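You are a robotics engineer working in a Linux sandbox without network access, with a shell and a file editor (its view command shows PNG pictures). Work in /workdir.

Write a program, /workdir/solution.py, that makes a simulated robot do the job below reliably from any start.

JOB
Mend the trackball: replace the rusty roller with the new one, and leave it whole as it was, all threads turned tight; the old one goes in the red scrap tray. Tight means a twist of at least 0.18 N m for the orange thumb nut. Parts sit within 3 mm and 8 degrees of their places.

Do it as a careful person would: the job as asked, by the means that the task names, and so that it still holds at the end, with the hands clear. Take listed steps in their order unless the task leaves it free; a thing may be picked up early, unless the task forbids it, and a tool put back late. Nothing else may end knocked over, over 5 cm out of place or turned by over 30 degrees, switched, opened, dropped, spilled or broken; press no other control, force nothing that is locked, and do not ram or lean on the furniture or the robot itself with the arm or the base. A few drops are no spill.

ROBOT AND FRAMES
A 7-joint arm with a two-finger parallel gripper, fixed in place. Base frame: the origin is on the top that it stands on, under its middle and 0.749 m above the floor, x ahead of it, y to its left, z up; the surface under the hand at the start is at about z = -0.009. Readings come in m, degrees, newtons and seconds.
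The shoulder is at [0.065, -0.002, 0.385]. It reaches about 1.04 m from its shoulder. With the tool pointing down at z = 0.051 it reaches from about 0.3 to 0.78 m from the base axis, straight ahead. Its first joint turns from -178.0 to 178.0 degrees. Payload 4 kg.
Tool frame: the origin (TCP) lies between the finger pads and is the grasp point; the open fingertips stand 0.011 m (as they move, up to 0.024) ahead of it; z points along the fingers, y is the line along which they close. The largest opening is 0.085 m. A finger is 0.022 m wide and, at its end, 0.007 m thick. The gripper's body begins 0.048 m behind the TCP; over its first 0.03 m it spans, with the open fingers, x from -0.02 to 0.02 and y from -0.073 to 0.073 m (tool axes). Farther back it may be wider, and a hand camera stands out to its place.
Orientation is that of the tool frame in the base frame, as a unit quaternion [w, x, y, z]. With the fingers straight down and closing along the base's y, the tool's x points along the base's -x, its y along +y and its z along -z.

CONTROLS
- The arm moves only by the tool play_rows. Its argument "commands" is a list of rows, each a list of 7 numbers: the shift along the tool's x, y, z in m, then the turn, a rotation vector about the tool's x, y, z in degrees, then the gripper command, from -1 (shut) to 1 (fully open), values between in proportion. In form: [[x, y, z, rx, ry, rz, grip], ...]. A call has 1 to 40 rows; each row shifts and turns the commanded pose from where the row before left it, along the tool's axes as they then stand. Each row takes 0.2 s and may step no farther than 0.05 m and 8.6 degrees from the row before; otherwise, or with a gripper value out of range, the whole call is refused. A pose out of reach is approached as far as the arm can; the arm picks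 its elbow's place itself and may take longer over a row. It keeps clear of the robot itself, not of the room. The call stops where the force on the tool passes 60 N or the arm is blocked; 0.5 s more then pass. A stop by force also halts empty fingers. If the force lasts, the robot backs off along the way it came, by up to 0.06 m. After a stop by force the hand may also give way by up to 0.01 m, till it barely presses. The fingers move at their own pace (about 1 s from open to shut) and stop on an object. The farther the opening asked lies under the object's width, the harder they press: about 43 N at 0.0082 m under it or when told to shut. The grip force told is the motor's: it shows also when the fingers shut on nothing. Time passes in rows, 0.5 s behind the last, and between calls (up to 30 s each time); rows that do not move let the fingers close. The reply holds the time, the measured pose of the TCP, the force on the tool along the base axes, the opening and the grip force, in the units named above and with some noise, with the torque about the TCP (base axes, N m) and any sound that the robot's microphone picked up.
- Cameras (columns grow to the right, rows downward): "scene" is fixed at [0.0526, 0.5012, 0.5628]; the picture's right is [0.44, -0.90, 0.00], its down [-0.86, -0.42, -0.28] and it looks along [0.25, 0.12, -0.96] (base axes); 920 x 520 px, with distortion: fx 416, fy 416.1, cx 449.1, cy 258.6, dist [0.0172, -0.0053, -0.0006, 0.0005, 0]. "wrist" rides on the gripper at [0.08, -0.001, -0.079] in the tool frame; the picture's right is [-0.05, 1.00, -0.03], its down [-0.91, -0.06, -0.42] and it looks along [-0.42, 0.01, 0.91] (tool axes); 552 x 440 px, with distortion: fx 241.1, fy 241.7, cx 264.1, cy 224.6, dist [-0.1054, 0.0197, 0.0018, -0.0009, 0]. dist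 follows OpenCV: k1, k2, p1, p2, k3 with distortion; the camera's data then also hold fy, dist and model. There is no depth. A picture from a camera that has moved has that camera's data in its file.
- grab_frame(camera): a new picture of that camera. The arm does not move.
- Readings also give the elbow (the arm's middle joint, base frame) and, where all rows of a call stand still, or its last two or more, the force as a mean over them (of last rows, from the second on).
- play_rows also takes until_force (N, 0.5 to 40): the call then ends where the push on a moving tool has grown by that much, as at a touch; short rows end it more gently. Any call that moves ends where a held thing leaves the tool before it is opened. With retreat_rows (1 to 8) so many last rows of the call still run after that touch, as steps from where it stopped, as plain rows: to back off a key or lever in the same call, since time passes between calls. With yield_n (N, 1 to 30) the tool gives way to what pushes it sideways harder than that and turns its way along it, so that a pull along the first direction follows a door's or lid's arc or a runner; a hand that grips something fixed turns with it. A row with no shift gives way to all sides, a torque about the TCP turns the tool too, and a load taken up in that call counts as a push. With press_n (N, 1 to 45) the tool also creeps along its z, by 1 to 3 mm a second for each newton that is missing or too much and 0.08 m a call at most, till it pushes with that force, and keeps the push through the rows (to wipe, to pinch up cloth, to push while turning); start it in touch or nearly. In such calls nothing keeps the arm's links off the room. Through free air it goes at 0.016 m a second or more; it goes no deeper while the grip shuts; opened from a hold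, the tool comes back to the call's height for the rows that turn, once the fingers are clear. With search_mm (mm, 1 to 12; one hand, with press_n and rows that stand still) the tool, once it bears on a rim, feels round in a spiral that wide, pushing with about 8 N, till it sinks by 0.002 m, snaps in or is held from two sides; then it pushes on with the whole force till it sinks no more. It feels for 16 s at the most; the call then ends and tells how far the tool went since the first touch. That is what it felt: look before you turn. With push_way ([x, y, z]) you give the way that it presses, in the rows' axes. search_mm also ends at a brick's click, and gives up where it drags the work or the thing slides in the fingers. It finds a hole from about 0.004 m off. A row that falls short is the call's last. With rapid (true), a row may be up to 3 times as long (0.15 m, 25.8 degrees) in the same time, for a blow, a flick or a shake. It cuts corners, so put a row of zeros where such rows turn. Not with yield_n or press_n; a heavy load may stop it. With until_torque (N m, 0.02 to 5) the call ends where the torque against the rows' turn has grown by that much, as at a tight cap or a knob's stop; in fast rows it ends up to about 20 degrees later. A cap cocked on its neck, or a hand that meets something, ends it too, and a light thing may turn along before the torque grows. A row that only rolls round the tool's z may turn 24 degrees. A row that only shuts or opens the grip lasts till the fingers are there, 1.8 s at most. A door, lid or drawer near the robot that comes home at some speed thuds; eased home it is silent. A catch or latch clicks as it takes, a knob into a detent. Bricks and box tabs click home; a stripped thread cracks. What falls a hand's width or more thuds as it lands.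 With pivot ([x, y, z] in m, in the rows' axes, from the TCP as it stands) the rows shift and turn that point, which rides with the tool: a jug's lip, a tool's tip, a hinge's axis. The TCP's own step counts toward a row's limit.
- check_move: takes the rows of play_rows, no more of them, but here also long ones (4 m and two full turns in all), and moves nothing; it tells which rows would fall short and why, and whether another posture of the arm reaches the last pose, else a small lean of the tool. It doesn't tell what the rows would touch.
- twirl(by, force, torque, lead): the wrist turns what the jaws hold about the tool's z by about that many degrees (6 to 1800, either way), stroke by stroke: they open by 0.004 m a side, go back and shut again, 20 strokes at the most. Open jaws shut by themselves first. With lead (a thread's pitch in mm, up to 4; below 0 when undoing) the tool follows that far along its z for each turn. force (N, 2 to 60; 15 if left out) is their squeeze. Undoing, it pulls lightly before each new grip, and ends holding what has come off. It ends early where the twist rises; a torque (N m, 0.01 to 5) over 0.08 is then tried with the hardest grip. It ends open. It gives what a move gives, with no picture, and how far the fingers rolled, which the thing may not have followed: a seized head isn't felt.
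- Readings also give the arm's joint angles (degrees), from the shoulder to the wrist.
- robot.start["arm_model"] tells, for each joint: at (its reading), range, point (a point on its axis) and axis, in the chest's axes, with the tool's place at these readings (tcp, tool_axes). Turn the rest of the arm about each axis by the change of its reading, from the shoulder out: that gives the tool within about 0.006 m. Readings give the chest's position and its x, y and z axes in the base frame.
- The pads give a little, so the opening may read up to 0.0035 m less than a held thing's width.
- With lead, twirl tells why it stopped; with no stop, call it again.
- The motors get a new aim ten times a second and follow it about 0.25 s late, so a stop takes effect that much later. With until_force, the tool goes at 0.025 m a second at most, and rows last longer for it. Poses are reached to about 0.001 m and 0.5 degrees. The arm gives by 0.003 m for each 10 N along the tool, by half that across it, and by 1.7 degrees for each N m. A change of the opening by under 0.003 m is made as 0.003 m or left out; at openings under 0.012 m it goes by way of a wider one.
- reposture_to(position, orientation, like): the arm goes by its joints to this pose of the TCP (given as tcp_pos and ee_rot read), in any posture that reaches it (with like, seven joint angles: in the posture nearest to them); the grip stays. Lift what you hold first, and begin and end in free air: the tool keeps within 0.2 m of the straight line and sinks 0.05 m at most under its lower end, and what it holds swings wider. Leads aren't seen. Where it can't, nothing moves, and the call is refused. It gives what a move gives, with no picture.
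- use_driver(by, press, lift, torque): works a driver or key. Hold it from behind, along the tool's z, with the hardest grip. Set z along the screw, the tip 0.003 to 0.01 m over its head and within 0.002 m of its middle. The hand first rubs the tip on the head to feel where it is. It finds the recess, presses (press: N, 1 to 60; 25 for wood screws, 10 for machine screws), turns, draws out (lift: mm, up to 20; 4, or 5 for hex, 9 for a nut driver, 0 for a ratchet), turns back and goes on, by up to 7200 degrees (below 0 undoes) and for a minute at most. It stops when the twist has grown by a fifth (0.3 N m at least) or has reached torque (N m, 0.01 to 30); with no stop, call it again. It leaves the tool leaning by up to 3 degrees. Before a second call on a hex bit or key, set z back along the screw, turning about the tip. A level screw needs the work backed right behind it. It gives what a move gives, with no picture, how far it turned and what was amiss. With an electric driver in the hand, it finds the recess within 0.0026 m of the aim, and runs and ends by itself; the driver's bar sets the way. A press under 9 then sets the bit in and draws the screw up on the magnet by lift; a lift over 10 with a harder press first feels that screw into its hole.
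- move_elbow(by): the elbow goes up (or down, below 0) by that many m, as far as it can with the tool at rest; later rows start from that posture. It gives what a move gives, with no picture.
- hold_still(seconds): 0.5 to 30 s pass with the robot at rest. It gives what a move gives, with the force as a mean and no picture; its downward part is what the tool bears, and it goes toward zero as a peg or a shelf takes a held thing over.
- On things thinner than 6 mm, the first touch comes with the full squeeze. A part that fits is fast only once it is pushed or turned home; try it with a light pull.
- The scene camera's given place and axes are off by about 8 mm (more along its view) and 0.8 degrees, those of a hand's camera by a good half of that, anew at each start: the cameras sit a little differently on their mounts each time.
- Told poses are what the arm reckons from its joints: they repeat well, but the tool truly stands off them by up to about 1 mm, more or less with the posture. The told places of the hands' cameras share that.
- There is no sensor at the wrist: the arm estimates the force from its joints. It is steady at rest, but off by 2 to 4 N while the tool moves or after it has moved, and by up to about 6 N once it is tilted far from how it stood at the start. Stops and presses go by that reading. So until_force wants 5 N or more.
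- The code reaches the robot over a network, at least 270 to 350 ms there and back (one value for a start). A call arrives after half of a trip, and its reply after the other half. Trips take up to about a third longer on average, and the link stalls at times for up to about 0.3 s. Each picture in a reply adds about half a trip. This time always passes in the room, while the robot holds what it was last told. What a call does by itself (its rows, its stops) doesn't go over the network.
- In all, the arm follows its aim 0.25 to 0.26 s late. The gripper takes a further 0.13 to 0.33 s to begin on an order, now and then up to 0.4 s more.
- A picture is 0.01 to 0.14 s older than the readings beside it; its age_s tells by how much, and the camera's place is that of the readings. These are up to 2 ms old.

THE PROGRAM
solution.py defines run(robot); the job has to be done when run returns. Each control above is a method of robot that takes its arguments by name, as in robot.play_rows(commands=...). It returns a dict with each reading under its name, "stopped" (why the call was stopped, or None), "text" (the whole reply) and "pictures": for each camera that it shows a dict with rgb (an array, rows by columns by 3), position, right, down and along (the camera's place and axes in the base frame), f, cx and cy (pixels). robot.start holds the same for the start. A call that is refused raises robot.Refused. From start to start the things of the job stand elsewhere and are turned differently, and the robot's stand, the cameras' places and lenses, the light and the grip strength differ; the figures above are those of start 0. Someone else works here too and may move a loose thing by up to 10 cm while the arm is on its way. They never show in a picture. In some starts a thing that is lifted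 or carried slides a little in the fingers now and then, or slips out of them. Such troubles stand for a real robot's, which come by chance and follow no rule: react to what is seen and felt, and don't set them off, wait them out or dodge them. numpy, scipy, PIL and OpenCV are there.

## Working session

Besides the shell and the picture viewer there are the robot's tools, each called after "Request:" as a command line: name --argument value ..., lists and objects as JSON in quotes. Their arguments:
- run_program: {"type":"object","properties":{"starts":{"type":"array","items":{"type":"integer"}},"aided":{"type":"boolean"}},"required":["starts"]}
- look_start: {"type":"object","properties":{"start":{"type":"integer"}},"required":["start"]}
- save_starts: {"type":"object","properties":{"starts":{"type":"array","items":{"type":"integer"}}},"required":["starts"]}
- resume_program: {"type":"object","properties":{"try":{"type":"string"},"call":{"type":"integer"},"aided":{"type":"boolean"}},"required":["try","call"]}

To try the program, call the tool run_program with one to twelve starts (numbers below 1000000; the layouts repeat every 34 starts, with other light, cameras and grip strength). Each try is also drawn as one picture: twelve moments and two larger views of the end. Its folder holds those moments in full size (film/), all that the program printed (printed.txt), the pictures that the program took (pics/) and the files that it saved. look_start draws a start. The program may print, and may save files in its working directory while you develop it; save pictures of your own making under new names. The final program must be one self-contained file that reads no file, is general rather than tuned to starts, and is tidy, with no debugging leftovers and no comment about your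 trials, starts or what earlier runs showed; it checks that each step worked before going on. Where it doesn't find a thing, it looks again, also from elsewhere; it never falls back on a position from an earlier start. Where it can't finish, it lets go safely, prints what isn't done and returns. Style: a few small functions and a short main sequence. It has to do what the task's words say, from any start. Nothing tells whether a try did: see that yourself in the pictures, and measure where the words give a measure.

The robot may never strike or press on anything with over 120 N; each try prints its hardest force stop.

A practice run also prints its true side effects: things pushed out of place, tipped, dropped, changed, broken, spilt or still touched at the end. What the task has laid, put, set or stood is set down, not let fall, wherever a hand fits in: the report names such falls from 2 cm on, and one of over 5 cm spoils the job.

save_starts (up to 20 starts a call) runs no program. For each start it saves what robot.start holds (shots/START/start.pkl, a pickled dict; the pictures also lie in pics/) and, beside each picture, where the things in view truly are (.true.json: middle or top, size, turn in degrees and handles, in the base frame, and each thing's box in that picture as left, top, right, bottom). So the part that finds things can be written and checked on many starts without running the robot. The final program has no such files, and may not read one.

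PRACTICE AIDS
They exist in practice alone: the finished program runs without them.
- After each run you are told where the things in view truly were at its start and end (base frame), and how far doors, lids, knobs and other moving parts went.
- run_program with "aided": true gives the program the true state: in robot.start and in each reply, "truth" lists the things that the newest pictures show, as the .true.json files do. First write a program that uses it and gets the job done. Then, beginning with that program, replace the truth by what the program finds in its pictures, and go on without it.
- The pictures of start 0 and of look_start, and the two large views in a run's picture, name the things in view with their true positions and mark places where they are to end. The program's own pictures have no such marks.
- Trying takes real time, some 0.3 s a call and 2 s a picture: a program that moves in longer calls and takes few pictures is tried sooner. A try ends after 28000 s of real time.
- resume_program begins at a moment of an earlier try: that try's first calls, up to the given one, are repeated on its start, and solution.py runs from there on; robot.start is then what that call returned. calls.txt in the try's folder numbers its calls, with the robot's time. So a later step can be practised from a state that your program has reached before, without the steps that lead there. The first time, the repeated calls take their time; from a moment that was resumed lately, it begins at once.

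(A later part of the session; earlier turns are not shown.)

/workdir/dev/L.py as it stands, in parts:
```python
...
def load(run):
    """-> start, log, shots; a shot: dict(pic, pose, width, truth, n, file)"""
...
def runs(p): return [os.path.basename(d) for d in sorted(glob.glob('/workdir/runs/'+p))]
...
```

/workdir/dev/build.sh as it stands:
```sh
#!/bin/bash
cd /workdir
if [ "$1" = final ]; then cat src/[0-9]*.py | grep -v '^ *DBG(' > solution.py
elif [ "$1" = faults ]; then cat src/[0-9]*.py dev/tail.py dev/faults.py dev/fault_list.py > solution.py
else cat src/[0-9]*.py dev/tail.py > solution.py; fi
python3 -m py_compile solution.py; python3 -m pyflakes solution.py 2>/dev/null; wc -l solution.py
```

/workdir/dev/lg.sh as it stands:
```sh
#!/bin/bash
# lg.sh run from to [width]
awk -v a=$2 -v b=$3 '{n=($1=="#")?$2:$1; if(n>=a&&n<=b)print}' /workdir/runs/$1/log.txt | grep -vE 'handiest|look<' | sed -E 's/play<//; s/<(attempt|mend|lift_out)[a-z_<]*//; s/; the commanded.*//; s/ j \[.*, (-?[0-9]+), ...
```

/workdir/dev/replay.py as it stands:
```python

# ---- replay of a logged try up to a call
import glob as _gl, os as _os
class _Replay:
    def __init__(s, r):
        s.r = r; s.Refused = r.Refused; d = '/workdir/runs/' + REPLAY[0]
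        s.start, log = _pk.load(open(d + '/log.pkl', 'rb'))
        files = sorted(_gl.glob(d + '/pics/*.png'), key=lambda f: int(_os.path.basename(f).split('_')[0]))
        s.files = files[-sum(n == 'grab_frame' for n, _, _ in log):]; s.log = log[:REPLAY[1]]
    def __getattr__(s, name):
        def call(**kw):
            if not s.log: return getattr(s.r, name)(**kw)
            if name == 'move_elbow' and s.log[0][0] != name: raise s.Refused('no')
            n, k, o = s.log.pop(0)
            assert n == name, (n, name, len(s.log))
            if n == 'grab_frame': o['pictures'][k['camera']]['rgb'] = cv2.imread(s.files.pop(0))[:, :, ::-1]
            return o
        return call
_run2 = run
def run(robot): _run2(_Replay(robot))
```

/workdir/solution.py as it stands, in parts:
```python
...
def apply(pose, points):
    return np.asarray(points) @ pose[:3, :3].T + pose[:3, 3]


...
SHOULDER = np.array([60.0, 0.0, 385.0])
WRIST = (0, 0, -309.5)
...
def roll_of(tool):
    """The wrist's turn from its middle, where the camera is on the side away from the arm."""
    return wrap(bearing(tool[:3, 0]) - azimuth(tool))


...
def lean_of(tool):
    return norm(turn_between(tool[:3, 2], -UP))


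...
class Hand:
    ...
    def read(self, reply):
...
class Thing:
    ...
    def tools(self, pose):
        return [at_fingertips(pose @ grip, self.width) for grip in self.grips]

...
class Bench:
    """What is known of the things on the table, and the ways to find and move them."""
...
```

Request:
run_program --starts '[3081,3085,3086,3088]' --aided true

```text
start 3081: the program ran to its end; ended at 314 s after 101 calls; force stops 0; side effects: none; picture: runs/058_start3081/film.png
truly, at the start (base frame, m): trackball base middle [0.34, 0.289, 0.028], turned 64.0 degrees; new roller middle [0.222, 0.085, 0.011], turned 23.0 degrees; red ball middle [0.34, 0.289, 0.044], turned 64.0 degrees; trackball cover middle [0.34, 0.289, 0.058], turned 64.0 degrees; orange thumb nut middle [0.315, 0.238, 0.059], turned 64.0 degrees; orange thumb nut middle [0.365, 0.34, 0.059], turned 64.0 degrees; scrap top [0.673, 0.427, -0.004], turned 22.0 degrees; trackball leaflet middle [0.261, 0.537, 0.124], turned 32.0 degrees; spares tray middle [0.203, 0.119, 0.002], turned 23.0 degrees
truly, at the end (base frame, m): trackball base middle [0.339, 0.288, 0.028], turned 64.0 degrees; new roller middle [0.222, 0.085, 0.011], turned 23.0 degrees; red ball middle [0.339, 0.288, 0.044], turned 64.0 degrees; trackball cover middle [0.339, 0.287, 0.058], turned 64.0 degrees; orange thumb nut middle [0.476, 0.431, 0.004], turned 41.0 degrees; orange thumb nut middle [0.364, 0.338, 0.059], turned 64.0 degrees; scrap top [0.673, 0.427, -0.004], turned 22.0 degrees; trackball leaflet middle [0.261, 0.537, 0.124], turned 32.0 degrees; red scrap tray middle [0.673, 0.427, 0.006], turned 22.0 degrees; orange lead plug middle [0.477, 0.743, -0.003], turned 32.0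 degrees; orange lead plug middle [0.511, 0.765, -0.003], turned 32.0 degrees; spares tray middle [0.203, 0.119, 0.002], turned 23.0 degrees; yellow lead plug middle [0.53, 0.774, -0.003], turned 32.0 degrees; yellow lead plug middle [0.564, 0.796, -0.003], turned 32.0 degrees
nut 1 true/seen None/180 retries 9 then held at []
Stopped, as _drop keeps failing. Not done: open the trackball, swap the roller, close the trackball.
calls 101 real 444 cpu 37

start 3085: the program ran to its end; ended at 839 s after 237 calls; force stops 0; side effects: none; picture: runs/058_start3085/film.png
truly, at the start (base frame, m): trackball base middle [0.294, 0.417, 0.033], turned 82.0 degrees; new roller middle [0.278, 0.139, 0.015], turned 61.0 degrees; red ball middle [0.294, 0.417, 0.048], turned 82.0 degrees; trackball cover middle [0.294, 0.417, 0.062], turned 82.0 degrees; orange thumb nut middle [0.287, 0.361, 0.064], turned 82.0 degrees; orange thumb nut middle [0.302, 0.473, 0.064], turned 82.0 degrees; scrap top [0.282, 0.732, 0.0], turned 107.0 degrees; trackball leaflet middle [-0.047, 0.459, 0.129], turned 85.0 degrees; red scrap tray middle [0.282, 0.732, 0.01], turned 107.0 degrees; spares tray middle [0.242, 0.155, 0.007], turned 61.0 degrees
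truly, at the end (base frame, m): trackball base middle [0.293, 0.413, 0.033], turned 81.0 degrees; new roller middle [0.278, 0.139, 0.015], turned 61.0 degrees; red ball middle [0.293, 0.413, 0.048], turned 81.0 degrees; trackball cover middle [0.293, 0.413, 0.062], turned 81.0 degrees; orange thumb nut middle [0.428, 0.549, 0.003], turned 47.0 degrees; orange thumb nut middle [0.302, 0.469, 0.064], turned 81.0 degrees; rusty roller middle [0.322, 0.412, 0.027], turned 81.0 degrees; scrap top [0.282, 0.732, 0.0], turned 107.0 degrees; red scrap tray middle [0.282, 0.732, 0.01], turned 107.0 degrees; spares tray middle [0.242, 0.155, 0.007], turned 61.0 degrees; trackball leaflet middle [-0.047, 0.459, 0.129], turned 85.0 degrees
nut 1 true/seen 180/180 180/180 180/180 180/180 180/180 180/180 180/180 180/180 180/180 retries 9 then held at []
Stopped, as _drop keeps failing. Not done: open the trackball, swap the roller, close the trackball.
calls 237 real 1076 cpu 252

start 3086: the program ran to its end; ended at 611 s after 136 calls; force stops 0; side effects: none; picture: runs/058_start3086/film.png
truly, at the start (base frame, m): trackball base middle [0.205, -0.508, 0.031], turned 134.0 degrees; new roller middle [0.191, -0.81, 0.014], turned 97.0 degrees; red ball middle [0.205, -0.508, 0.048], turned 134.0 degrees; trackball cover middle [0.205, -0.508, 0.062], turned 134.0 degrees; orange thumb nut middle [0.246, -0.551, 0.064], turned 134.0 degrees; orange thumb nut middle [0.165, -0.466, 0.064], turned 134.0 degrees; scrap top [0.199, -0.24, -0.002], turned 84.0 degrees; trackball leaflet middle [-0.134, -0.529, 0.126], turned 90.0 degrees; red scrap tray middle [0.199, -0.24, 0.008], turned 84.0 degrees; spares tray middle [0.152, -0.819, 0.005],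 turned 97.0 degrees
truly, at the end (base frame, m): trackball base middle [0.206, -0.51, 0.031], turned 134.0 degrees; new roller middle [0.191, -0.81, 0.014], turned 97.0 degrees; red ball middle [0.206, -0.51, 0.048], turned 134.0 degrees; trackball cover middle [0.206, -0.51, 0.062], turned 134.0 degrees; orange thumb nut middle [0.246, -0.552, 0.064], turned 134.0 degrees; orange thumb nut middle [0.072, -0.426, 0.006], turned -72.0 degrees; scrap top [0.199, -0.24, -0.002], turned 84.0 degrees; trackball leaflet middle [-0.134, -0.529, 0.126], turned 90.0 degrees; red scrap tray middle [0.199, -0.24, 0.008], turned 84.0 degrees; red lead plug middle [-0.195, -0.259, 0.0], turned 95.0 degrees; orange lead plug middle [-0.195, -0.237, 0.0], turned 90.0 degrees; orange lead plug middle [-0.195, -0.197, 0.0], turned 90.0 degrees; yellow lead plug middle [-0.193, -0.175, -0.001], turned 90.0 degrees; spares tray middle [0.152, -0.819, 0.005], turned 97.0 degrees; yellow lead plug middle [-0.193, -0.135, -0.001], turned 90.0 degrees; green lead plug middle [-0.193, -0.113, -0.001], turned 91.0 degrees
nut 1 true/seen 180/180 retries 9 then held at []
Stopped, as _drop keeps failing. Not done: open the trackball, swap the roller, close the trackball.
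calls 136 real 805 cpu 196

start 3088: the program ran to its end; ended at 2390 s after 768 calls; force stops 0; side effects: the hand isn't clear of tb sensor; picture: runs/058_start3088/film.png
truly, at the start (base frame, m): trackball base middle [0.565, 0.252, 0.04], turned -156.0 degrees; new roller middle [0.807, 0.319, 0.021], turned 171.0 degrees; red ball middle [0.565, 0.252, 0.057], turned -156.0 degrees; trackball cover middle [0.565, 0.252, 0.073], turned -156.0 degrees; orange thumb nut middle [0.623, 0.278, 0.074], turned -156.0 degrees; orange thumb nut middle [0.508, 0.226, 0.074], turned -156.0 degrees; scrap top [0.184, 0.199, 0.003], turned -141.0 degrees; red scrap tray middle [0.184, 0.199, 0.013], turned -141.0 degrees
truly, at the end (base frame, m): trackball base middle [0.564, 0.25, 0.04], turned -156.0 degrees; new roller middle [0.807, 0.319, 0.021], turned 171.0 degrees; steel roller middle [0.595, 0.259, 0.034], turned -66.0 degrees; idler roller middle [0.553, 0.22, 0.034], turned 159.0 degrees; red ball middle [0.392, 0.129, 0.03], turned -165.0 degrees; trackball cover middle [0.393, 0.129, 0.01], turned 120.0 degrees; optical sensor middle [0.325, 0.252, 0.017], turned 44.0 degrees; optical sensor middle [0.609, 0.227, 0.041], turned -66.0 degrees; orange thumb nut middle [0.677, 0.147, 0.007], turned -59.0 degrees; orange thumb nut middle [0.396, 0.29, 0.007], turned 127.0 degrees; rusty roller middle [0.547, 0.277, 0.034], turned -156.0 degrees; scrap top [0.193, 0.189, 0.003], turned -141.0 degrees; red scrap tray middle [0.193, 0.189, 0.013], turned -141.0 degrees; trackball leaflet middle [0.53, -0.124, 0.132], turned -169.0 degrees
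nut 1 true/seen 0/0 retries 4 then held at [0]
nut 2 true/seen 0/0 retries 0 then held at [1]
nut 3 true/seen 90/90 90/90 retries 2 then held at [180]
nut 4 true/seen 0/0 retries 0 then held at [0]
nut 5 true/seen 180/180 90/90 retries 3 then held at []
sor 1 true/seen 90/90 retries 0 then held at [0]
sor 2 true/seen 90/90 90/90 retries 1 then held at []
CRASH SystemError('enough') [('run', 1604), ('run', 1575), ('swap_roller', 1554), ('attempt', 1670)]
calls 768 real 2996 cpu 625
```

```bash
cd /workdir && cp dev/final_049.py solution.py; for r in 3081 3085 3086; do echo == $r; awk '/INJECT/{f=1} f' runs/058_start$r/log.txt | grep -E 'TROUBLE|set_right |handiest|<take|inspect th|lower' | head -14 | sed -E 's/play<//; s/<(attempt|lift_out|_drop)[a-z_<]*//; s/ j \[.*\]//; s/; the commanded.*//' | cut -c1-170; done; echo == 3088;  awk '/INJECT/{f=1} f' runs/058_start3088/log.txt | grep -E 'INJECT|TROUBLE|# [0-9]+ set_right |inspect |# [0-9]+ (lower|spot)|set_fingers<take' | sed -E 's/play<//; s/<(attempt|lift_out|_drop)[a-z_<]*//; s/ j \[.*\]//; s/; the commanded.*//; s/ F \[.*\] T [-0-9.]+//; s/ at \[[^]]*\]//' | cut -c1-110 | head -90
```

```text
== 3081
  # 86 inspect thumb nut 1.0 up [ 0.  0. -1.] at [476.2, 447.5, -0.2] y66
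  # 86 set_right 0 511.0 309.0 [-1.  0.  0.] 
  # 86 handiest thumb nut 135 lean 50 roll 19 
87 t278 travel<take<set_right 23  [468.9, 432.8, 141.3] F [-3.6, 0.0, -1.8] T -0.68 w31.9
88 t284 settle<take<set_right 4 {'until_force': 15} [464.9, 420.5, 31.1] F [0.1, 4.6, 8.5] T -0.39 w31.9
89 t285 settle<take<set_right 2  [464.9, 420.6, 31.2] F [2.0, 6.0, 12.5] T -0.19 w31.9
90 t286 settle<take<set_right 2  [464.5, 419.7, 29.6] F [1.5, 7.9, 16.9] T -0.45 w31.9
91 t288 settle<take<set_right 2  [464.4, 419.3, 29.5] F [3.6, 6.7, 22.6] T -0.34 w31.9
92 t290 feel<take<set_right 8 {'until_force': 12} [468.6, 432.4, 15.4] F [2.3, 5.5, 25.7] T -0.4 w31.9
93 t291 spring<feel<take<set_right 1  [468.8, 432.8, 16.3] F [3.2, 7.5, 23.2] T -0.45 w31.9
94 t293 set_fingers<take<set_right 1  [468.9, 432.8, 16.6] F [3.79, 7.2, 23.5] T -0.38 w24.5
  # 94 TROUBLE the thumb nut is out of reach 
  # 95 TROUBLE the thumb nut is out of reach 
  # 96 TROUBLE the thumb nut is out of reach 
== 3085
  # 84 inspect thumb nut 1.0 up [ 0.  0. -1.] at [330.8, 535.6, 4.3] y106 err [-0.2, -0.4, 1.3] dy-38 tilt180
  # 84 set_right 0 703.0 142.0 [-1.  0.  0.] 
  # 84 handiest thumb nut 200 lean 20 roll -136 
85 t283 travel<take<set_right 15  [332.8, 529.2, 145.9] F [0.8, 3.1, -2.3] T 0.07 w32.0
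86 t288 settle<take<set_right 4 {'until_force': 15} [334.7, 522.3, 41.2] F [0.1, -0.6, -1.9] T 0.14 w32.0
87 t290 feel<take<set_right 7 {'until_force': 12} [332.5, 528.7, 23.5] F [-0.2, 1.3, -0.1] T 0.01 w32.0
88 t292 set_fingers<take<set_right 1  [332.6, 528.6, 23.6] F [-0.16, 1.24, -0.07] T 0.01 w0.0
89 t294 set_fingers<take<set_right 1  [332.6, 528.6, 23.6] F [-0.16, 1.23, -0.05] T 0.01 w32.0
  # 89 TROUBLE the fingers missed the thumb nut 
  # 97 inspect thumb nut 0.99 up [ 0.  0. -1.] at [393.9, 509.9, 3.9] y85 err [-0.1, -0.1, 0.9] dy-58 tilt180
  # 97 set_right 0 668.0 142.0 [-1.  0.  0.] 
  # 97 handiest thumb nut 397 lean 70 roll 29 
98 t352 travel<take<set_right 27  [391.7, 490.4, 146.1] F [2.3, 4.2, -4.4] T 0.06 w32.0
99 t354 raise_elbow<travel<take<set_right 0 {'by': 0.3} [392.2, 490.2, 146.5] F [4.7, 3.5, -3.7] T 0.34 w32.0 out of reach, approached as far as the arm can: row 1
== 3086
  # 81 inspect thumb nut 0.4 up [-1.  0.  0.] at [256.6, -235.1, -9.9] y174 err [215.6, 191.9, -10.9] dy92 tilt180
  # 85 inspect thumb nut 0.39 up [-1.  0.  0.] at [133.8, -296.5, 13.6] y73 err [92.8, 130.5, 12.6] dy-9 tilt180
  # 92 inspect thumb nut 0.41 up [-1.  0.  0.] at [237.8, -306.6, 3.7] y81 err [196.8, 120.4, 2.7] dy-1 tilt180
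  # 96 inspect thumb nut 0.49 up [-1.  0.  0.] at [141.6, -242.4, 2.3] y-9 err [100.6, 184.6, 1.3] dy-91 tilt180
  # 102 inspect thumb nut 0.44 up [-1.  0.  0.] at [174.5, -293.5, 2.1] y92 err [133.5, 133.5, 1.1] dy10 tilt180
  # 106 inspect thumb nut 0.47 up [-1.  0.  0.] at [208.7, -182.9, 4.2] y-101 err [167.7, 244.1, 3.2] dy177 tilt180
  # 113 inspect thumb nut 1.0 up [ 0.  0. -1.] at [41.0, -425.9, 2.0] y-67 err [0.0, 1.1, 1.0] dy-149 tilt180
  # 113 set_right 0 834.0 380.0 [-1.  0.  0.] 
  # 113 handiest thumb nut 149 lean 30 roll -154 
114 t533 travel<take<set_right 18  [36.9, -416.2, 143.4] F [1.9, -2.1, 1.9] T -0.15 w32.9
115 t537 raise_elbow<travel<take<set_right 0 {'by': 0.3} [37.0, -416.5, 142.9] F [0.0, -0.4, 1.7] T 0.05 w32.9 out of reach, approached as far as the arm can: row 1
116 t542 settle<take<set_right 4 {'until_force': 15} [33.1, -406.9, 37.3] F [0.6, -0.2, 3.1] T 0.03 w32.9
117 t545 feel<take<set_right 7 {'until_force': 12} [37.3, -416.6, 20.1] F [0.5, -0.6, 2.0] T 0.01 w32.9
118 t546 set_fingers<take<set_right 1  [37.3, -416.5, 20.2] F [0.48, -0.49, 2.11] T 0.01 w25.3
== 3088
  # 72 INJECT thumb nut 
  # 83 TROUBLE a move ended early (stopped in row 2: the arm was blocked (upper arm on something outside)
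  # 84 TROUBLE a move ended early (stopped in row 2: the arm was blocked (upper arm on something outside)
  # 85 TROUBLE a move ended early (stopped in row 2: the arm was blocked (upper arm on something outside)
  # 86 TROUBLE a move ended early (stopped in row 2: the arm was blocked (upper arm on something outside)
  # 103 inspect thumb nut 0.95 up [0. 0. 1.] y57 err [-0.3, 0.1, 0.2] dy-120 tilt0
107 t318 set_fingers<take 1  [413.7, 313.8, 25.9] w26.7 hardest press of base, trunk or arm so far: 63 N stops
  # 114 INJECT thumb nut 
  # 133 inspect thumb nut 0.98 up [0. 0. 1.] y73 err [0.0, 0.4, -0.0] dy-128 tilt0
137 t403 set_fingers<take 1  [493.2, 380.6, 24.7] w26.7 hardest press of base, trunk or arm so far: 63 N stops
  # 144 INJECT thumb nut 
  # 163 inspect thumb nut 0.64 up [-1.  0.  0.] y147 err [0.2, -0.3, -1.1] dy-89 tilt90
  # 163 set_right 0 100.0 0.0 [0. 0. 1.] 
  # 169 TROUBLE the arm can't get there 
  # 185 inspect thumb nut 0.48 up [-1.  0.  0.] y-33 err [-3.0, 2.2, -0.7] dy91 tilt90
  # 194 inspect thumb nut 0.1 up [-1.  0.  0.] y140 err [21.0, -98.6, 9.7] dy-65 tilt0
  # 205 inspect thumb nut 0.31 up [-1.  0.  0.] y22 err [-62.2, -29.3, -28.8] dy177 tilt0
  # 214 inspect thumb nut 0.24 up [-1.  0.  0.] y121 err [-221.4, -35.4, 33.0] dy-115 tilt90
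  # 225 inspect thumb nut 0.21 up [ 0.  0. -1.] y145 err [-154.3, -117.3, 10.3] dy-91 tilt90
  # 234 inspect thumb nut 0.27 up [-1.  0.  0.] y-50 err [-182.8, -164.2, 5.9] dy74 tilt90
  # 249 inspect thumb nut 0.24 up [-1.  0.  0.] y-147 err [-305.1, -120.5, -0.3] dy-23 tilt90
  # 260 inspect thumb nut 0.14 up [ 0.  0. -1.] y145 err [-168.9, -66.6, 3.4] dy-91 tilt90
  # 260 TROUBLE the thumb nut is nowhere to be seen 
  # 275 inspect thumb nut 0.59 up [-1.  0.  0.] y146 err [-0.2, 0.1, -2.5] dy-90 tilt90
  # 275 set_right 0 143.0 142.0 [-1.  0.  0.] 
279 t928 set_fingers<take<set_right 1  [409.1, 311.0, 31.7] w15.9 hardest press of base, trunk or arm so far: 
  # 283 lower thumb nut [ 0.3  0.1 -2. ] 
  # 290 spot thumb nut 0.71 y92 err [-0.5, 0.5, -0.7] dy92 tilt90
  # 292 spot thumb nut 0.75 y-89 err [-0.7, 4.4, -0.7] dy-89 tilt90
  # 294 spot thumb nut 0.67 y-88 err [-0.6, 5.0, -0.7] dy-88 tilt90
  # 294 set_right 0 101.0 0.0 [0. 0. 1.] 
300 t982 set_fingers<take<set_right 1  [376.9, 292.2, 29.8] w27.3 hardest press of base, trunk or arm so far: 
  # 304 lower thumb nut [-0.1 -0.3  0.6] 
  # 312 spot thumb nut 0.87 y-89
317 t1029 set_fingers<take 1  [399.9, 291.1, 25.7] w26.1 hardest press of base, trunk or arm so far: 63 N stop
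  # 324 INJECT thumb nut 
  # 339 inspect thumb nut 0.95 up [0. 0. 1.] y-86 err [-0.1, 0.2, 0.5] dy-38 tilt0
347 t1115 set_fingers<take 1  [441.5, 346.6, 27.0] w26.7 hardest press of base, trunk or arm so far: 63 N stop
  # 355 INJECT thumb nut 
  # 374 inspect thumb nut 0.94 up [ 0.  0. -1.] y-112 err [-0.1, 0.0, -0.2] dy-127 tilt180
  # 374 set_right 0 438.0 299.0 [-1.  0.  0.] 
378 t1208 set_fingers<take<set_right 1  [477.7, 391.5, 26.6] w26.7 hardest press of base, trunk or arm so far:
  # 382 lower thumb nut [-0.2 -0.2  0.3] 
  # 390 spot thumb nut 0.64 y120 err [2.2, -3.6, -0.7] dy-91 tilt90
  # 392 spot thumb nut 0.61 y-67 err [-0.2, 0.4, -0.7] dy82 tilt90
  # 394 spot thumb nut 0.55 y117 err [1.8, -3.5, -0.7] dy-94 tilt90
  # 396 spot thumb nut 0.54 y-63 err [-0.1, 0.3, -0.7] dy86 tilt90
  # 398 spot thumb nut 0.65 y119 err [2.1, -3.5, -0.7] dy-92 tilt90
  # 400 spot thumb nut 0.61 y-63 err [0.0, 0.0, -0.7] dy86 tilt90
  # 400 TROUBLE the thumb nut is nowhere to be seen 
  # 402 spot thumb nut 0.6 y118 err [1.7, -3.5, -0.7] dy-93 tilt90
  # 404 spot thumb nut 0.61 y-67 err [-0.0, 0.4, -0.7] dy82 tilt90
  # 406 spot thumb nut 0.56 y118 err [2.0, -3.2, -0.7] dy-93 tilt90
  # 408 spot thumb nut 0.61 y-64 err [-0.2, 0.1, -0.7] dy85 tilt90
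  # 410 spot thumb nut 0.64 y119 err [1.7, -3.5, -0.7] dy-92 tilt90
  # 412 spot thumb nut 0.55 y-67 err [-0.1, 0.5, -0.7] dy82 tilt90
  # 412 TROUBLE the thumb nut is nowhere to be seen 
  # 414 spot thumb nut 0.56 y118 err [1.9, -3.3, -0.7] dy-93 tilt90
  # 416 spot thumb nut 0.54 y118 err [2.1, -3.4, -0.7] dy-93 tilt90
  # 416 set_right 0 99.0 0.0 [0. 0. 1.] 
  # 422 TROUBLE the arm can't get there 
  # 438 inspect thumb nut 0.57 up [-1.  0.  0.] y-60 err [-0.2, 0.1, -0.9] dy89 tilt90
  # 438 set_right 0 144.0 144.0 [-1.  0.  0.] 
444 t1381 set_fingers<take<set_right 1  [402.5, 287.0, 33.1] w15.9 hardest press of base, trunk or arm so far:
  # 448 lower thumb nut [-0.3 -0.9 -0.4] 
  # 455 spot thumb nut 0.55 y-90 err [-0.6, 0.5, -0.7] dy90 tilt90
  # 455 set_right 0 101.0 0.0 [0. 0. 1.] 
460 t1426 set_fingers<take<set_right 1  [397.5, 268.7, 30.0] w26.7 hardest press of base, trunk or arm so far:
  # 464 lower thumb nut [0.  0.1 0.2] 
  # 472 spot thumb nut 0.97 y-91 err [-0.0, 0.7, 0.2] dy143 tilt0
476 t1471 set_fingers<take 1  [396.5, 291.2, 26.2] w26.7 hardest press of base, trunk or arm so far: 63 N stop
  # 481 lower thumb nut [-0.1 -0.4 -0. ] 
  # 488 spot trackball 0.84 y25 err [0.1, 0.4, 32.2] dy-180 tilt0
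495 t1511 set_fingers<take 1  [621.5, 278.9, 98.8] w26.7 hardest press of base, trunk or arm so far: 63 N stop
  # 548 lower thumb nut [ 0.4 -0.2 -0.3] 
  # 555 spot trackball 0.99 y25 err [0.0, 0.1, 32.2] dy180 tilt0
559 t1719 set_fingers<take 1  [589.0, 196.9, 93.5] w8.7 hardest press of base, trunk or arm so far: 63 N stops
  # 564 lower cover [ 0.4 -0.1  0.1] 
  # 570 spot trackball 0.8 y-155 err [0.0, 0.6, -32.5] dy-0 tilt0
  # 573 spot trackball 0.79 y-155 err [0.3, 0.7, -32.5] dy-0 tilt0
577 t1767 set_fingers<take 1  [563.8, 250.2, 67.3] w61.5 hardest press of base, trunk or arm so far: 63 N stop
  # 580 spot cover 0.99 y-60 err [-0.6, 0.7, -0.5] dy180 tilt0
  # 584 lower ball [-0.2 -0.2  0.1] 
  # 590 spot trackball 0.77 y-155 err [-0.1, 0.6, -32.5] dy-0 tilt0
  # 593 spot new roller 0.84 y170 err [0.5, -0.0, -0.6] dy-1 tilt0
  # 595 spot new roller 0.78 y171 err [0.8, -0.1, -0.6] dy-0 tilt0
  # 600 spot_for 43 
  # 602 spot trackball 0.79 y-155 err [0.1, 0.6, -32.5] dy-0 tilt0
606 t1844 set_fingers<take 1  [513.9, 261.5, 66.8] w19.1 hardest press of base, trunk or arm so far: 63 N stop
  # 613 lower sensor [-0.2  0.6 -0.2] 
```

```bash
cd /workdir && dev/lg.sh 058_start3088 70 90 230; grep -E '^(83|169|422) ' runs/058_start3088/log.txt | cut -c1-420; dev/lg.sh 058_start3088 163 170 200;  dev/lg.sh 058_start3086 118 121; cat dev/t_rep.py | head -30
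python3 - <<'E'
from PIL import Image
import glob
fs=sorted(glob.glob('runs/058_start3088/d*thumbnut.png'))
fs=[f for f in fs if int(f.split('/d')[-1][:3]) in (163,185,275,290,292,294,312,390,392,438,455,281,380,446,302,462)]
M=Image.new('RGB',(300*6,300*((len(fs)+5)//6)))
for i,f in enumerate(fs): M.paste(Image.open(f),(i%6*300,i//6*300))
M.save('dev/m.png'); print([f.split('/')[-1][:12] for f in fs])
E
```

```text
70 t215 set_fingers<_drop 1  [396.3,291.5,54.3] F [0.28,4.39,-1.48] T -0.55 w39.7 j -90,-1
71 t216 set_fingers<_drop 1  [396.2,291.5,54.3] F [0.28,4.39,-1.43] T -0.54 w0.0 j -90,-1
72 t219 _drop 10  [396.2,291.5,54.3] F [0.28,4.41,-1.42] T -0.54 w0.0 j -90,-1
  # 72 INJECT thumb nut 
  # 72 STEP _drop thumb nut 
73 t221 set_fingers<free_hand 1  [396.2,291.5,54.3] F [0.29,4.4,-1.42] T -0.54 w40.0 j -90,-1
74 t224 rise<free_hand 5  [396.3,290.7,67.5] F [1.1,3.0,-1.3] T -0.35 w40.0 j -92,42 out of reach,approached as far as the arm can: row 2 (row 2: joint 4 at its end (1 is at 
75 t226 rise<reach_for 5  [396.4,291.0,69.2] F [0.5,3.2,-2.2] T -0.37 w40.0 j -93,54 out of reach,approached as far as the arm can: row 2 (row 2: joint 4 at its end (1 is at 
76 t227 set_fingers<reach_for 1  [396.5,291.1,69.3] F [0.48,3.22,-2.24] T -0.36 w60.0 j -93,54
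77 t228 travel<wide_views<hunt 27  [396.6,291.0,71.0] F [-1.6,1.0,-1.9] T -0.35 w60.0 j -94,60 out of reach,approached as far as the arm can: row 2 (row 2: joint 4 at its end (1 is at 
78 t230 raise_elbow<travel<wide_views<hunt<find<reach_for 0 {'by': 0.3} [396.3,291.1,70.7] F [-0.6,2.6,-2.3] T -0.43 w60.0 j -94,59 out of reach,approached as far as the arm can: row 1
79 t231 raise_elbow<travel<wide_views<hunt<find<reach_for 0 {'by': 0.3} [396.7,291.4,71.3] F [-1.3,2.5,-2.3] T -0.43 w60.0 j -94,58 out of reach,approached as far as the arm can: row 1
80 t232 raise_elbow<travel<wide_views<hunt<find<reach_for 0 {'by': 0.3} [396.7,291.4,71.3] F [-1.3,2.4,-2.2] T -0.42 w60.0 j -94,58 out of reach,approached as far as the arm can: row 1
81 t233 raise_elbow<travel<wide_views<hunt<find<reach_for 0 {'by': 0.3} [396.7,291.4,71.3] F [-1.3,2.4,-2.3] T -0.42 w60.0 j -94,58 out of reach,approached as far as the arm can: row 1
  # 82 hunt thumb nut 0.96 at [413.8,314.5,7.2] y39 err [-0.2,0.5,0.2] dy-138 tilt0
83 t244 travel<inspect<_insp 20  [400.6,295.3,79.8] F [-1.7,1.0,-0.3] T -0.37 w60.0 j -100,96 the upper arm leant on something,up to 64 N hardest press of base,trunk or arm so far: 63 N stops so far: 1 STOP 2: the arm was blocked 
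  # 83 TROUBLE a move ended early (STOP 2: the arm was blocked (upper arm on something outside)
  # 83 STEP _drop thumb nut 
84 t245 rise<free_hand 4  [403.5,300.0,88.3] F [-1.7,2.6,-1.5] T -0.43 w60.0 j -101,100 out of reach,approached as far as the arm can: row 2 (row 2: joint 2,4 at its end (1 is  the upper arm leant on something,up to 56 N hardest p
  # 84 TROUBLE a move ended early (STOP 2: the arm was blocked (upper arm on something outside)
  # 84 STEP _drop thumb nut 
85 t246 rise<free_hand 4  [405.0,306.6,98.3] F [-1.7,1.1,-2.4] T -0.35 w60.0 j -102,106 out of reach,approached as far as the arm can: row 2 (row 2: joint 2,4 at its end (1 is  the upper arm leant on something,up to 53 N hardest p
  # 85 TROUBLE a move ended early (STOP 2: the arm was blocked (upper arm on something outside)
  # 85 STEP _drop thumb nut 
86 t248 rise<free_hand 4  [406.9,311.5,109.0] F [-1.6,0.5,-2.3] T -0.29 w60.0 j -104,115 out of reach,approached as far as the arm can: row 2 (row 2: joint 2,4 at its end (1 is  the upper arm leant on something,up to 49 N hardest 
  # 86 TROUBLE a move ended early (STOP 2: the arm was blocked (upper arm on something outside)
  # 86 STEP _drop thumb nut 
87 t249 rise<free_hand 3  [407.6,312.2,112.8] F [-0.9,2.7,-2.3] T -0.59 w60.0 j -105,115 out of reach,approached as far as the arm can: row 2 (row 2: joint 4 at its end (1 is at  hardest press of base,trunk or arm so far: 63 N sto
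88 t250 rise<reach_for 3  [408.3,312.6,115.7] F [-1.2,3.3,-1.5] T -0.65 w60.0 j -105,114 out of reach,approached as far as the arm can: row 2 (row 2: joint 4 at its end (1 is at  hardest press of base,trunk or arm so far: 63 N sto
89 t252 travel<wide_views<hunt 26  [408.9,313.4,121.4] F [-0.2,2.0,-0.7] T -0.32 w60.0 j -106,111 out of reach,approached as far as the arm can: row 2 (row 2: joint 4 at its end (1 is at  hardest press of base,trunk or arm so far:
90 t254 raise_elbow<travel<wide_views<hunt<find<reach_for 0 {'by': 0.3} [410.2,313.9,121.1] F [-1.4,2.3,-1.0] T -0.41 w60.0 j -97,85 out of reach,approached as far as the arm can: row 1 hardest press of base,trunk or arm so far: 6
83 t244 play<travel<inspect<_insp 20  [400.6, 295.3, 79.8] F [-1.7, 1.0, -0.3] T -0.37 w60.0 j [-10, 114, -70, 145, -8, -100, 96] the upper arm leant on something, up to 64 N hardest press of base, trunk or arm so far: 63 N stops so far: 1 stopped in row 2: the arm was blocked (upper arm on something outside); the commanded pose
169 t496 play<settle<take<set_right 5 {'until_force': 15} [399.6, 316.5, 147.9] F [-0.1, 1.4, 2.6] T -0.04 w34.8 j [19, 78, -82, 104, -89, -102, 175] out of reach, approached as far as the arm can: row 1 (row 1: joint 7 at its end (1 is at  hardest press of base, trunk or arm so far: 63 N stops so far: 4
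422 t1311 play<settle<take<set_right 4 {'until_force': 15} [400.1, 290.1, 147.3] F [-1.0, 3.1, 4.2] T -0.01 w35.1 j [18, 87, -92, 96, -90, -117, 175] out of reach, approached as far as the arm can: row 1 (row 1: joint 6, 7 at its end (1 is  hardest press of base, trunk or arm so far: 63 N stops so far: 4
  # 163 inspect thumb nut 0.64 up [-1.  0.  0.] at [409.2,310.7,11.9] y147 err [0.2,-0.3,-1.1] dy-89 tilt90
  # 163 set_right 0 100.0 0.0 [0. 0. 1.] 
164 t490 travel<take<set_right 31  [399.0,317.0,149.2] F [0.4,1.4,0.0] T -0.12 w34.8 j -105,175 out of reach,approached as far as the arm can: row 25 (row 25: joint 7 at its end (1 is a hardest press 
165 t491 raise_elbow<travel<take<set_right 0 {'by': 0.3} [399.1,317.0,149.6] F [0.9,1.9,1.0] T -0.18 w34.8 j -101,175 out of reach,approached as far as the arm can: row 1 hardest press of base,trunk o
166 t492 raise_elbow<travel<take<set_right 0 {'by': 0.3} [399.0,317.1,149.3] F [0.9,1.9,0.9] T -0.17 w34.8 j -101,175 out of reach,approached as far as the arm can: row 1 hardest press of base,trunk o
167 t493 raise_elbow<travel<take<set_right 0 {'by': 0.3} [399.0,317.1,149.4] F [0.9,1.9,0.9] T -0.17 w34.8 j -101,175 out of reach,approached as far as the arm can: row 1 hardest press of base,trunk o
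168 t495 raise_elbow<travel<take<set_right 0 {'by': 0.3} [399.0,317.1,149.4] F [0.9,1.9,0.9] T -0.17 w34.8 j -101,175 out of reach,approached as far as the arm can: row 1 hardest press of base,trunk o
169 t496 settle<take<set_right 5 {'until_force': 15} [399.6,316.5,147.9] F [-0.1,1.4,2.6] T -0.04 w34.8 j -102,175 out of reach,approached as far as the arm can: row 1 (row 1: joint 7 at its end (1 is
  # 169 TROUBLE the arm can't get there 
  # 169 STEP _drop thumb nut 
170 t497 set_fingers<reach_for 1  [399.6,316.4,147.9] F [-0.1,1.42,2.64] T -0.04 w60.0 j -102,175 hardest press of base,trunk or arm so far: 63 N stops so far: 4
118 t546 set_fingers<take<set_right 1  [37.3,-416.5,20.2] F [0.48,-0.49,2.11] T 0.01 w25.3 j -39,-150
119 t555 travel<carry<set_down 40  [78.5,-417.2,142.3] F [3.4,1.7,1.0] T -0.02 w25.3 j 94,28
120 t559 travel<carry<set_down 16  [95.7,-416.5,142.7] F [3.07,2.65,3.79] T 0.16 w25.3 j 114,124
  # 121 grasp thumb nut [-7.8  0.1  2.9] [ 0. -0. -0.] 0.04 0.31 at [104.1,-401.9,124.3] y138 err [-0.9,-1.9,-8.7] dy170 tilt89
import os,sys; sys.path.insert(0,'/workdir'); os.makedirs('/tmp/rep',exist_ok=True); os.chdir('/tmp/rep')
import solution
class R:
    class Refused(Exception): pass
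if len(sys.argv)>1: solution.REPLAY=(sys.argv[1],int(sys.argv[2]))
solution.run(R())
['d163_inspect', 'd185_hunt_th', 'd185_inspect', 'd275_inspect', 'd281_grasp_t', 'd290_spot_th', 'd292_spot_th', 'd294_spot_th', 'd302_grasp_t', 'd312_spot_th', 'd380_grasp_t', 'd390_spot_th', 'd392_spot_th', 'd438_inspect', 'd446_grasp_t', 'd455_spot_th', 'd462_grasp_t']
```

View /workdir/dev/m.png

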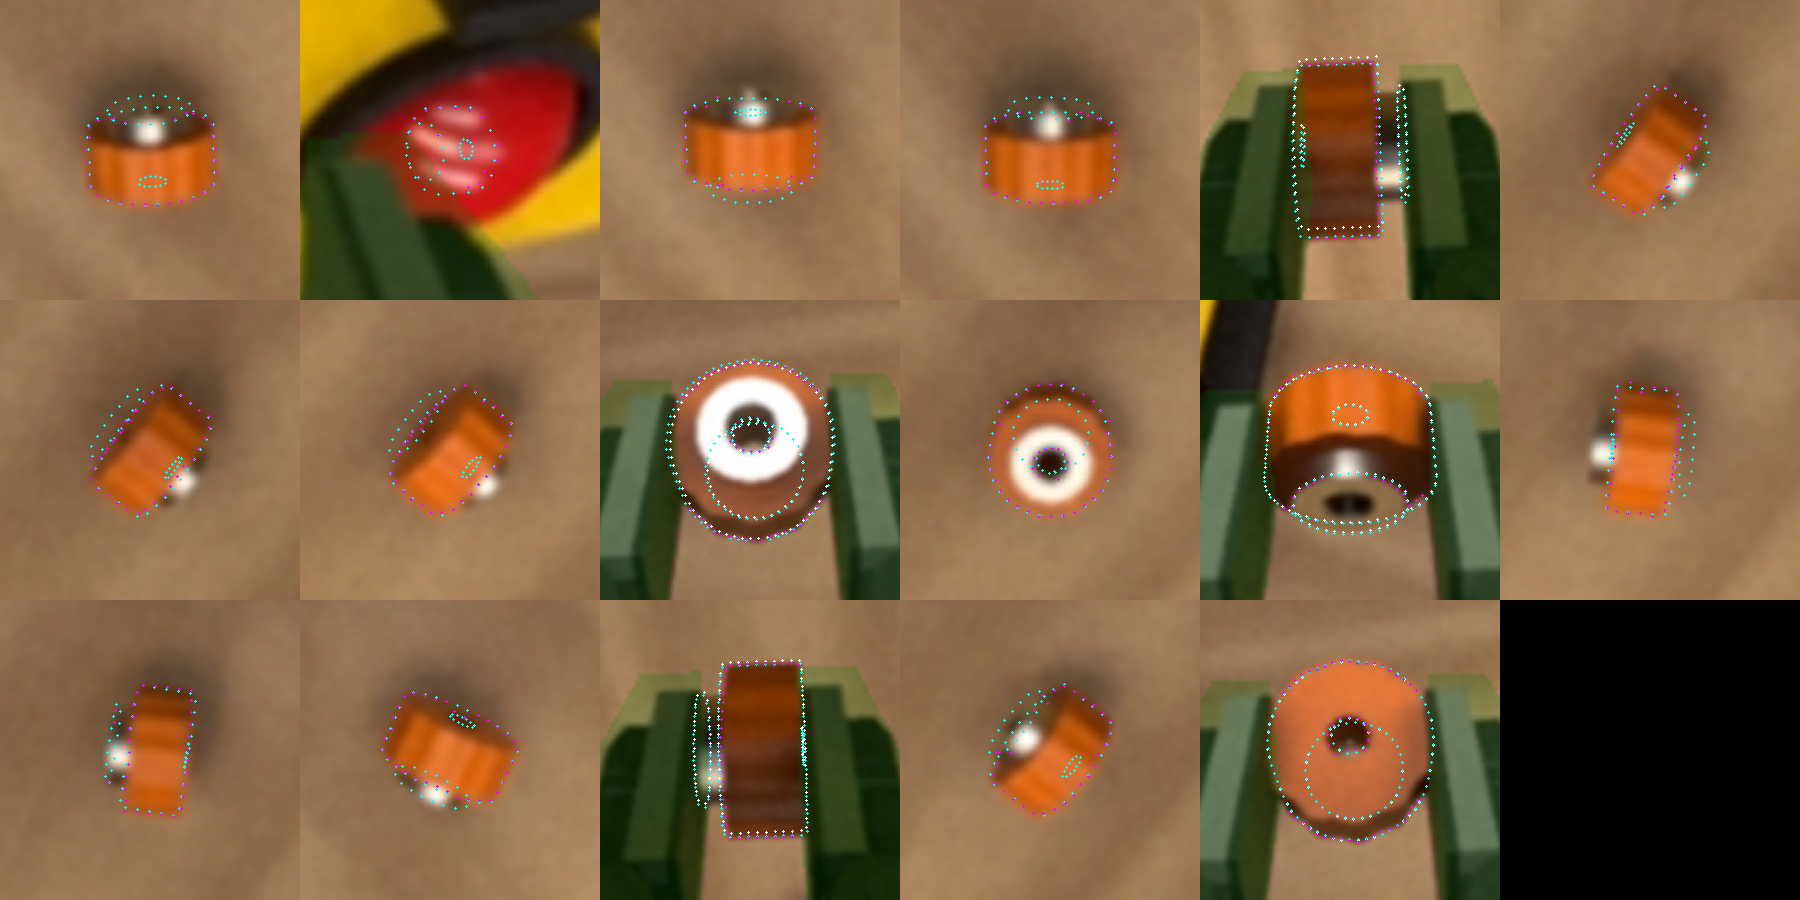

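```bash
cd /workdir && cat > dev/t_wrist.py <<'E'
exec(open('/workdir/dev/L.py').read())
for r in sum([runs(p+'*') for p in sys.argv[1:]],[]):
    if not os.path.exists(f'/workdir/runs/{r}/log.pkl'): continue
    st,log=pickle.load(open(f'/workdir/runs/{r}/log.pkl','rb'))
    J=[(i,o['joint angles'],o['text']) for i,(n,k,o) in enumerate(log,1) if 'joint angles' in o]
    fl=[i for i,j,t in J if abs(j[4])>120]; neg=[i for i,j,t in J if j[5]<0]; end=[i for i,j,t in J if 'at its end' in t]
    f=lambda l:'%d(%d-%d)'%(len(l),l[0],l[-1]) if l else '-'
    if fl or neg or end: print(r,'n',len(log),'j5>120',f(fl),'j6<0',f(neg),'limit',f(end))
E
python3 dev/t_wrist.py 03 04 05
python3 - <<'E'
import pickle
st,log=pickle.load(open('/workdir/runs/058_start3081/log.pkl','rb'))
m=st['arm_model']
print(m if not isinstance(m,dict) else {k:(v if k!='joints' else '') for k,v in m.items()})
for j in m.get('joints',[]): print(j)
E
dev/build.sh >/dev/null; cp solution.py /tmp/sol_dbg.py; cp dev/final_049.py solution.py
echo "DROPS = {'thumb nut': 5, 'sensor': 2}" >> /tmp/sol_dbg.py; cat dev/drops3.py >> /tmp/sol_dbg.py; echo "REPLAY=('058_start3081',96)" >> /tmp/sol_dbg.py; cat dev/replay.py >> /tmp/sol_dbg.py
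cat >> /tmp/sol_dbg.py <<'E'
_h=Bench.handiest
def hh(s,part,tools):
    if len(tools)==1: t=tools[0]; w=apply(t,WRIST)-SHOULDER; print('single',t[:3,3].round(),round(lean_of(t)),round(roll_of(t)),norm(w[:2]).round(),norm(w).round())
    return _h(s,part,tools)
Bench.handiest=hh
class R:
    class Refused(Exception): pass
run(R())
E
mkdir -p /tmp/rep && cd /tmp/rep && python3 /tmp/sol_dbg.py | tail
```

```text
035_start2049 n 261 j5>120 - j6<0 7(193-199) limit -
035_start2050 n 589 j5>120 - j6<0 4(172-175) limit -
035_start2051 n 701 j5>120 - j6<0 8(142-242) limit -
035_start2052 n 663 j5>120 - j6<0 3(181-183) limit -
035_start2053 n 614 j5>120 - j6<0 2(169-170) limit -
035_start2054 n 572 j5>120 - j6<0 3(177-179) limit -
035_start2073 n 689 j5>120 10(228-239) j6<0 - limit -
036_start2040 n 620 j5>120 - j6<0 7(182-206) limit -
036_start2041 n 281 j5>120 - j6<0 3(205-207) limit -
036_start2049 n 639 j5>120 - j6<0 4(202-205) limit -
036_start2052 n 291 j5>120 - j6<0 22(210-291) limit -
036_start2054 n 278 j5>120 - j6<0 3(202-204) limit -
037_start2041 n 496 j5>120 - j6<0 3(273-275) limit -
037_start2049 n 379 j5>120 - j6<0 6(199-204) limit -
037_start2052 n 761 j5>120 - j6<0 11(224-332) limit -
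037_start2054 n 743 j5>120 - j6<0 7(206-305) limit -
039_start2041 n 795 j5>120 11(249-345) j6<0 3(203-205) limit -
039_start2042 n 669 j5>120 - j6<0 12(175-252) limit -
039_start2044 n 584 j5>120 - j6<0 5(172-176) limit -
039_start2047 n 692 j5>120 - j6<0 5(230-234) limit -
039_start2052 n 640 j5>120 - j6<0 2(196-197) limit -
039_start2054 n 635 j5>120 - j6<0 6(159-190) limit -
043_start2041 n 400 j5>120 - j6<0 3(279-281) limit -
043_start2042 n 288 j5>120 - j6<0 7(213-224) limit -
043_start2047 n 419 j5>120 - j6<0 21(234-263) limit -
043_start2049 n 298 j5>120 - j6<0 4(240-243) limit -
043_start2052 n 257 j5>120 - j6<0 3(202-204) limit -
043_start2054 n 277 j5>120 - j6<0 10(159-243) limit -
045_start3065 n 301 j5>120 - j6<0 5(295-299) limit -
045_start3068 n 679 j5>120 - j6<0 3(204-206) limit -
045_start3071 n 361 j5>120 - j6<0 3(146-148) limit -
046_start3071 n 354 j5>120 - j6<0 3(145-147) limit -
046_start3075 n 329 j5>120 - j6<0 3(160-162) limit 1(317-317)
046_start3076 n 432 j5>120 - j6<0 3(301-303) limit -
047_start3060 n 322 j5>120 - j6<0 11(227-302) limit -
047_start3071 n 371 j5>120 - j6<0 8(147-224) limit -
047_start3075 n 321 j5>120 - j6<0 4(250-253) limit -
047_start3076 n 394 j5>120 - j6<0 12(239-267) limit -
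047_start3077 n 595 j5>120 3(242-253) j6<0 42(233-348) limit 2(246-255)
048_start3065 n 367 j5>120 - j6<0 17(202-319) limit -
048_start3075 n 327 j5>120 - j6<0 8(265-273) limit -
048_start3076 n 335 j5>120 - j6<0 6(232-332) limit -
050_start3083 n 660 j5>120 - j6<0 4(209-212) limit -
050_start3088 n 568 j5>120 - j6<0 13(112-272) limit -
058_start3081 n 101 j5>120 - j6<0 22(74-101) limit -
058_start3085 n 237 j5>120 15(103-228) j6<0 125(72-237) limit 18(107-231)
058_start3086 n 136 j5>120 - j6<0 12(69-118) limit 4(69-128)
058_start3088 n 768 j5>120 279(102-699) j6<0 502(69-729) limit 60(74-701)
{'at': [47.48, 20.8, -7.82, 105.52, 3.43, 53.91, 123.12], 'range': [[-175.0, 175.0], [-126.0, 126.0], [-175.0, 175.0], [2.0, 145.0], [-175.0, 175.0], [-117.0, 117.0], [-175.0, 175.0]], 'point': [[0.06, 0.0, -0.1283], [0.064, -0.0036, 0.0], [0.1192, 0.0471, 0.1967], [0.1644, 0.1059, 0.3937], [0.2514, 0.2505, 0.2712], [0.2981, 0.3222, 0.2088], [0.298, 0.3223, 0.0413]], 'axis': [[0.0, 0.0, 1.0], [-0.737, 0.6758, 0.0], [-0.24, -0.2617, -0.9348], [-0.8161, 0.5759, 0.0483], [-0.4423, -0.6762, 0.5892], [-0.8369, 0.5474, 0.0], [0.0001, 0.0002, 1.0]], 'slides': [False, False, False, False, False, False, False], 'tcp': [0.298, 0.3222, -0.1007], 'tool_axes': [[-1.0, 0.0012, 0.0001], [0.0012, 1.0, -0.0002], [-0.0001, -0.0002, -1.0]]}
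nut 1 true/seen None/180 retries 11 then held at []
CRASH AttributeError("'R' object has no attribute 'play_rows'") [('follow', 671), ('play', 663), ('call', 1591), ('call', 1684)]
calls 96 real 38 cpu 38
```

```bash
cd /tmp/rep && sed -i "s/norm(w).round())$/norm(w).round(),file=__import__('sys').stderr)/" /tmp/sol_dbg.py && python3 /tmp/sol_dbg.py 2>&1 | head -4; cd /workdir; awk '/INJECT/{f=1} f' runs/058_start3086/log.txt | tail -42 | grep -vE 'STEP|look<' | sed -E 's/play<//; s/<(attempt|lift_out|_drop)[a-z_<]*//; s/; the commanded.*//; s/ T [-0-9.]+//' | cut -c1-150 | head -26
```

```text
single [470. 433.  13.] 50 19 380.0 418.0
single [443. 403.  20.] 40 -46 708.0 719.0
nut 1 true/seen None/180 retries 9 then held at []
CRASH AttributeError("'R' object has no attribute 'play_rows'") [('follow', 671), ('play', 663), ('call', 1591), ('call', 1684)]
116 t542 settle<take<set_right 4 {'until_force': 15} [33.1, -406.9, 37.3] F [0.6, -0.2, 3.1] w32.9 j [-118, 59, -12, 136, 18, -37, -150]
117 t545 feel<take<set_right 7 {'until_force': 12} [37.3, -416.6, 20.1] F [0.5, -0.6, 2.0] w32.9 j [-116, 62, -12, 134, 17, -39, -150]
118 t546 set_fingers<take<set_right 1  [37.3, -416.5, 20.2] F [0.48, -0.49, 2.11] w25.3 j [-116, 62, -12, 134, 17, -39, -150]
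  # 118 handiest thumb nut 276 lean 60 roll 145 
119 t555 travel<carry<set_down 40  [78.5, -417.2, 142.3] F [3.4, 1.7, 1.0] w25.3 j [-133, 88, -85, 77, 49, 94, 28]
120 t559 travel<carry<set_down 16  [95.7, -416.5, 142.7] F [3.07, 2.65, 3.79] w25.3 j [-119, 93, -74, 50, 35, 114, 124]
  # 121 grasp thumb nut [-7.8  0.1  2.9] [ 0. -0. -0.] 0.04 0.31 at [104.1, -401.9, 124.3] y138 err [-0.9, -1.9, -8.7] dy170 tilt89
122 t564 settle<lower<set_down 4 {'until_force': 15} [95.5, -415.7, 55.5] F [3.2, 3.5, 4.1] w25.3 j [-117, 100, -70, 45, 39, 111, 131]
123 t568 feel<lower<set_down<set_right 22 {'until_force': 7} [94.9, -416.0, 39.4] F [2.7, 5.0, 6.1] w25.3 j [-116, 101, -70, 43, 40, 110, 134] stopped
  # 123 lower thumb nut [-0.8 -1.3 15.4] 
  # 123 TROUBLE something lies where the thumb nut was to be set down 
124 t570 rise<free_hand 5  [96.1, -416.4, 143.6] F [4.3, 3.4, 0.8] w25.3 j [-119, 92, -73, 51, 33, 113, 125]
125 t572 travel<wide_views<__init__ 23  [97.7, -415.9, 296.6] F [4.0, 3.1, 1.9] w25.3 j [-113, 68, -43, 52, 1, 118, 135] out of reach, approached as f
127 t574 travel<wide_views<__init__ 40  [97.2, -416.5, 301.9] F [3.5, 4.2, 1.7] w25.3 j [-114, 68, -46, 52, 3, 118, 134] out of reach, approached as f
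128 t575 travel<wide_views<__init__ 3  [95.1, -417.3, 301.4] F [3.3, 4.7, 2.7] w25.3 j [-115, 68, -46, 52, 3, 117, 133] out of reach, approached as fa
  # 129 spot_for 17 
  # 129 TROUBLE the thumb nut is out of reach 
  # 129 TROUBLE the thumb nut is out of reach 
  # 129 TROUBLE the thumb nut is out of reach 
  # 129 TROUBLE the thumb nut is out of reach 
  # 129 TROUBLE the thumb nut is out of reach 
  # 129 TROUBLE the thumb nut is out of reach 
  # 129 TROUBLE the thumb nut is out of reach 
  # 129 TROUBLE the thumb nut is out of reach 
130 t585 feel<let_go 40 {'until_force': 7} [94.5, -417.2, 222.8] F [3.4, 3.2, 3.5] w25.3 j [-114, 74, -44, 54, 7, 111, 137]
131 t594 feel<let_go 40 {'until_force': 7} [94.3, -417.3, 144.3] F [3.1, 4.0, 4.1] w25.3 j [-114, 82, -43, 52, 11, 107, 140]
```

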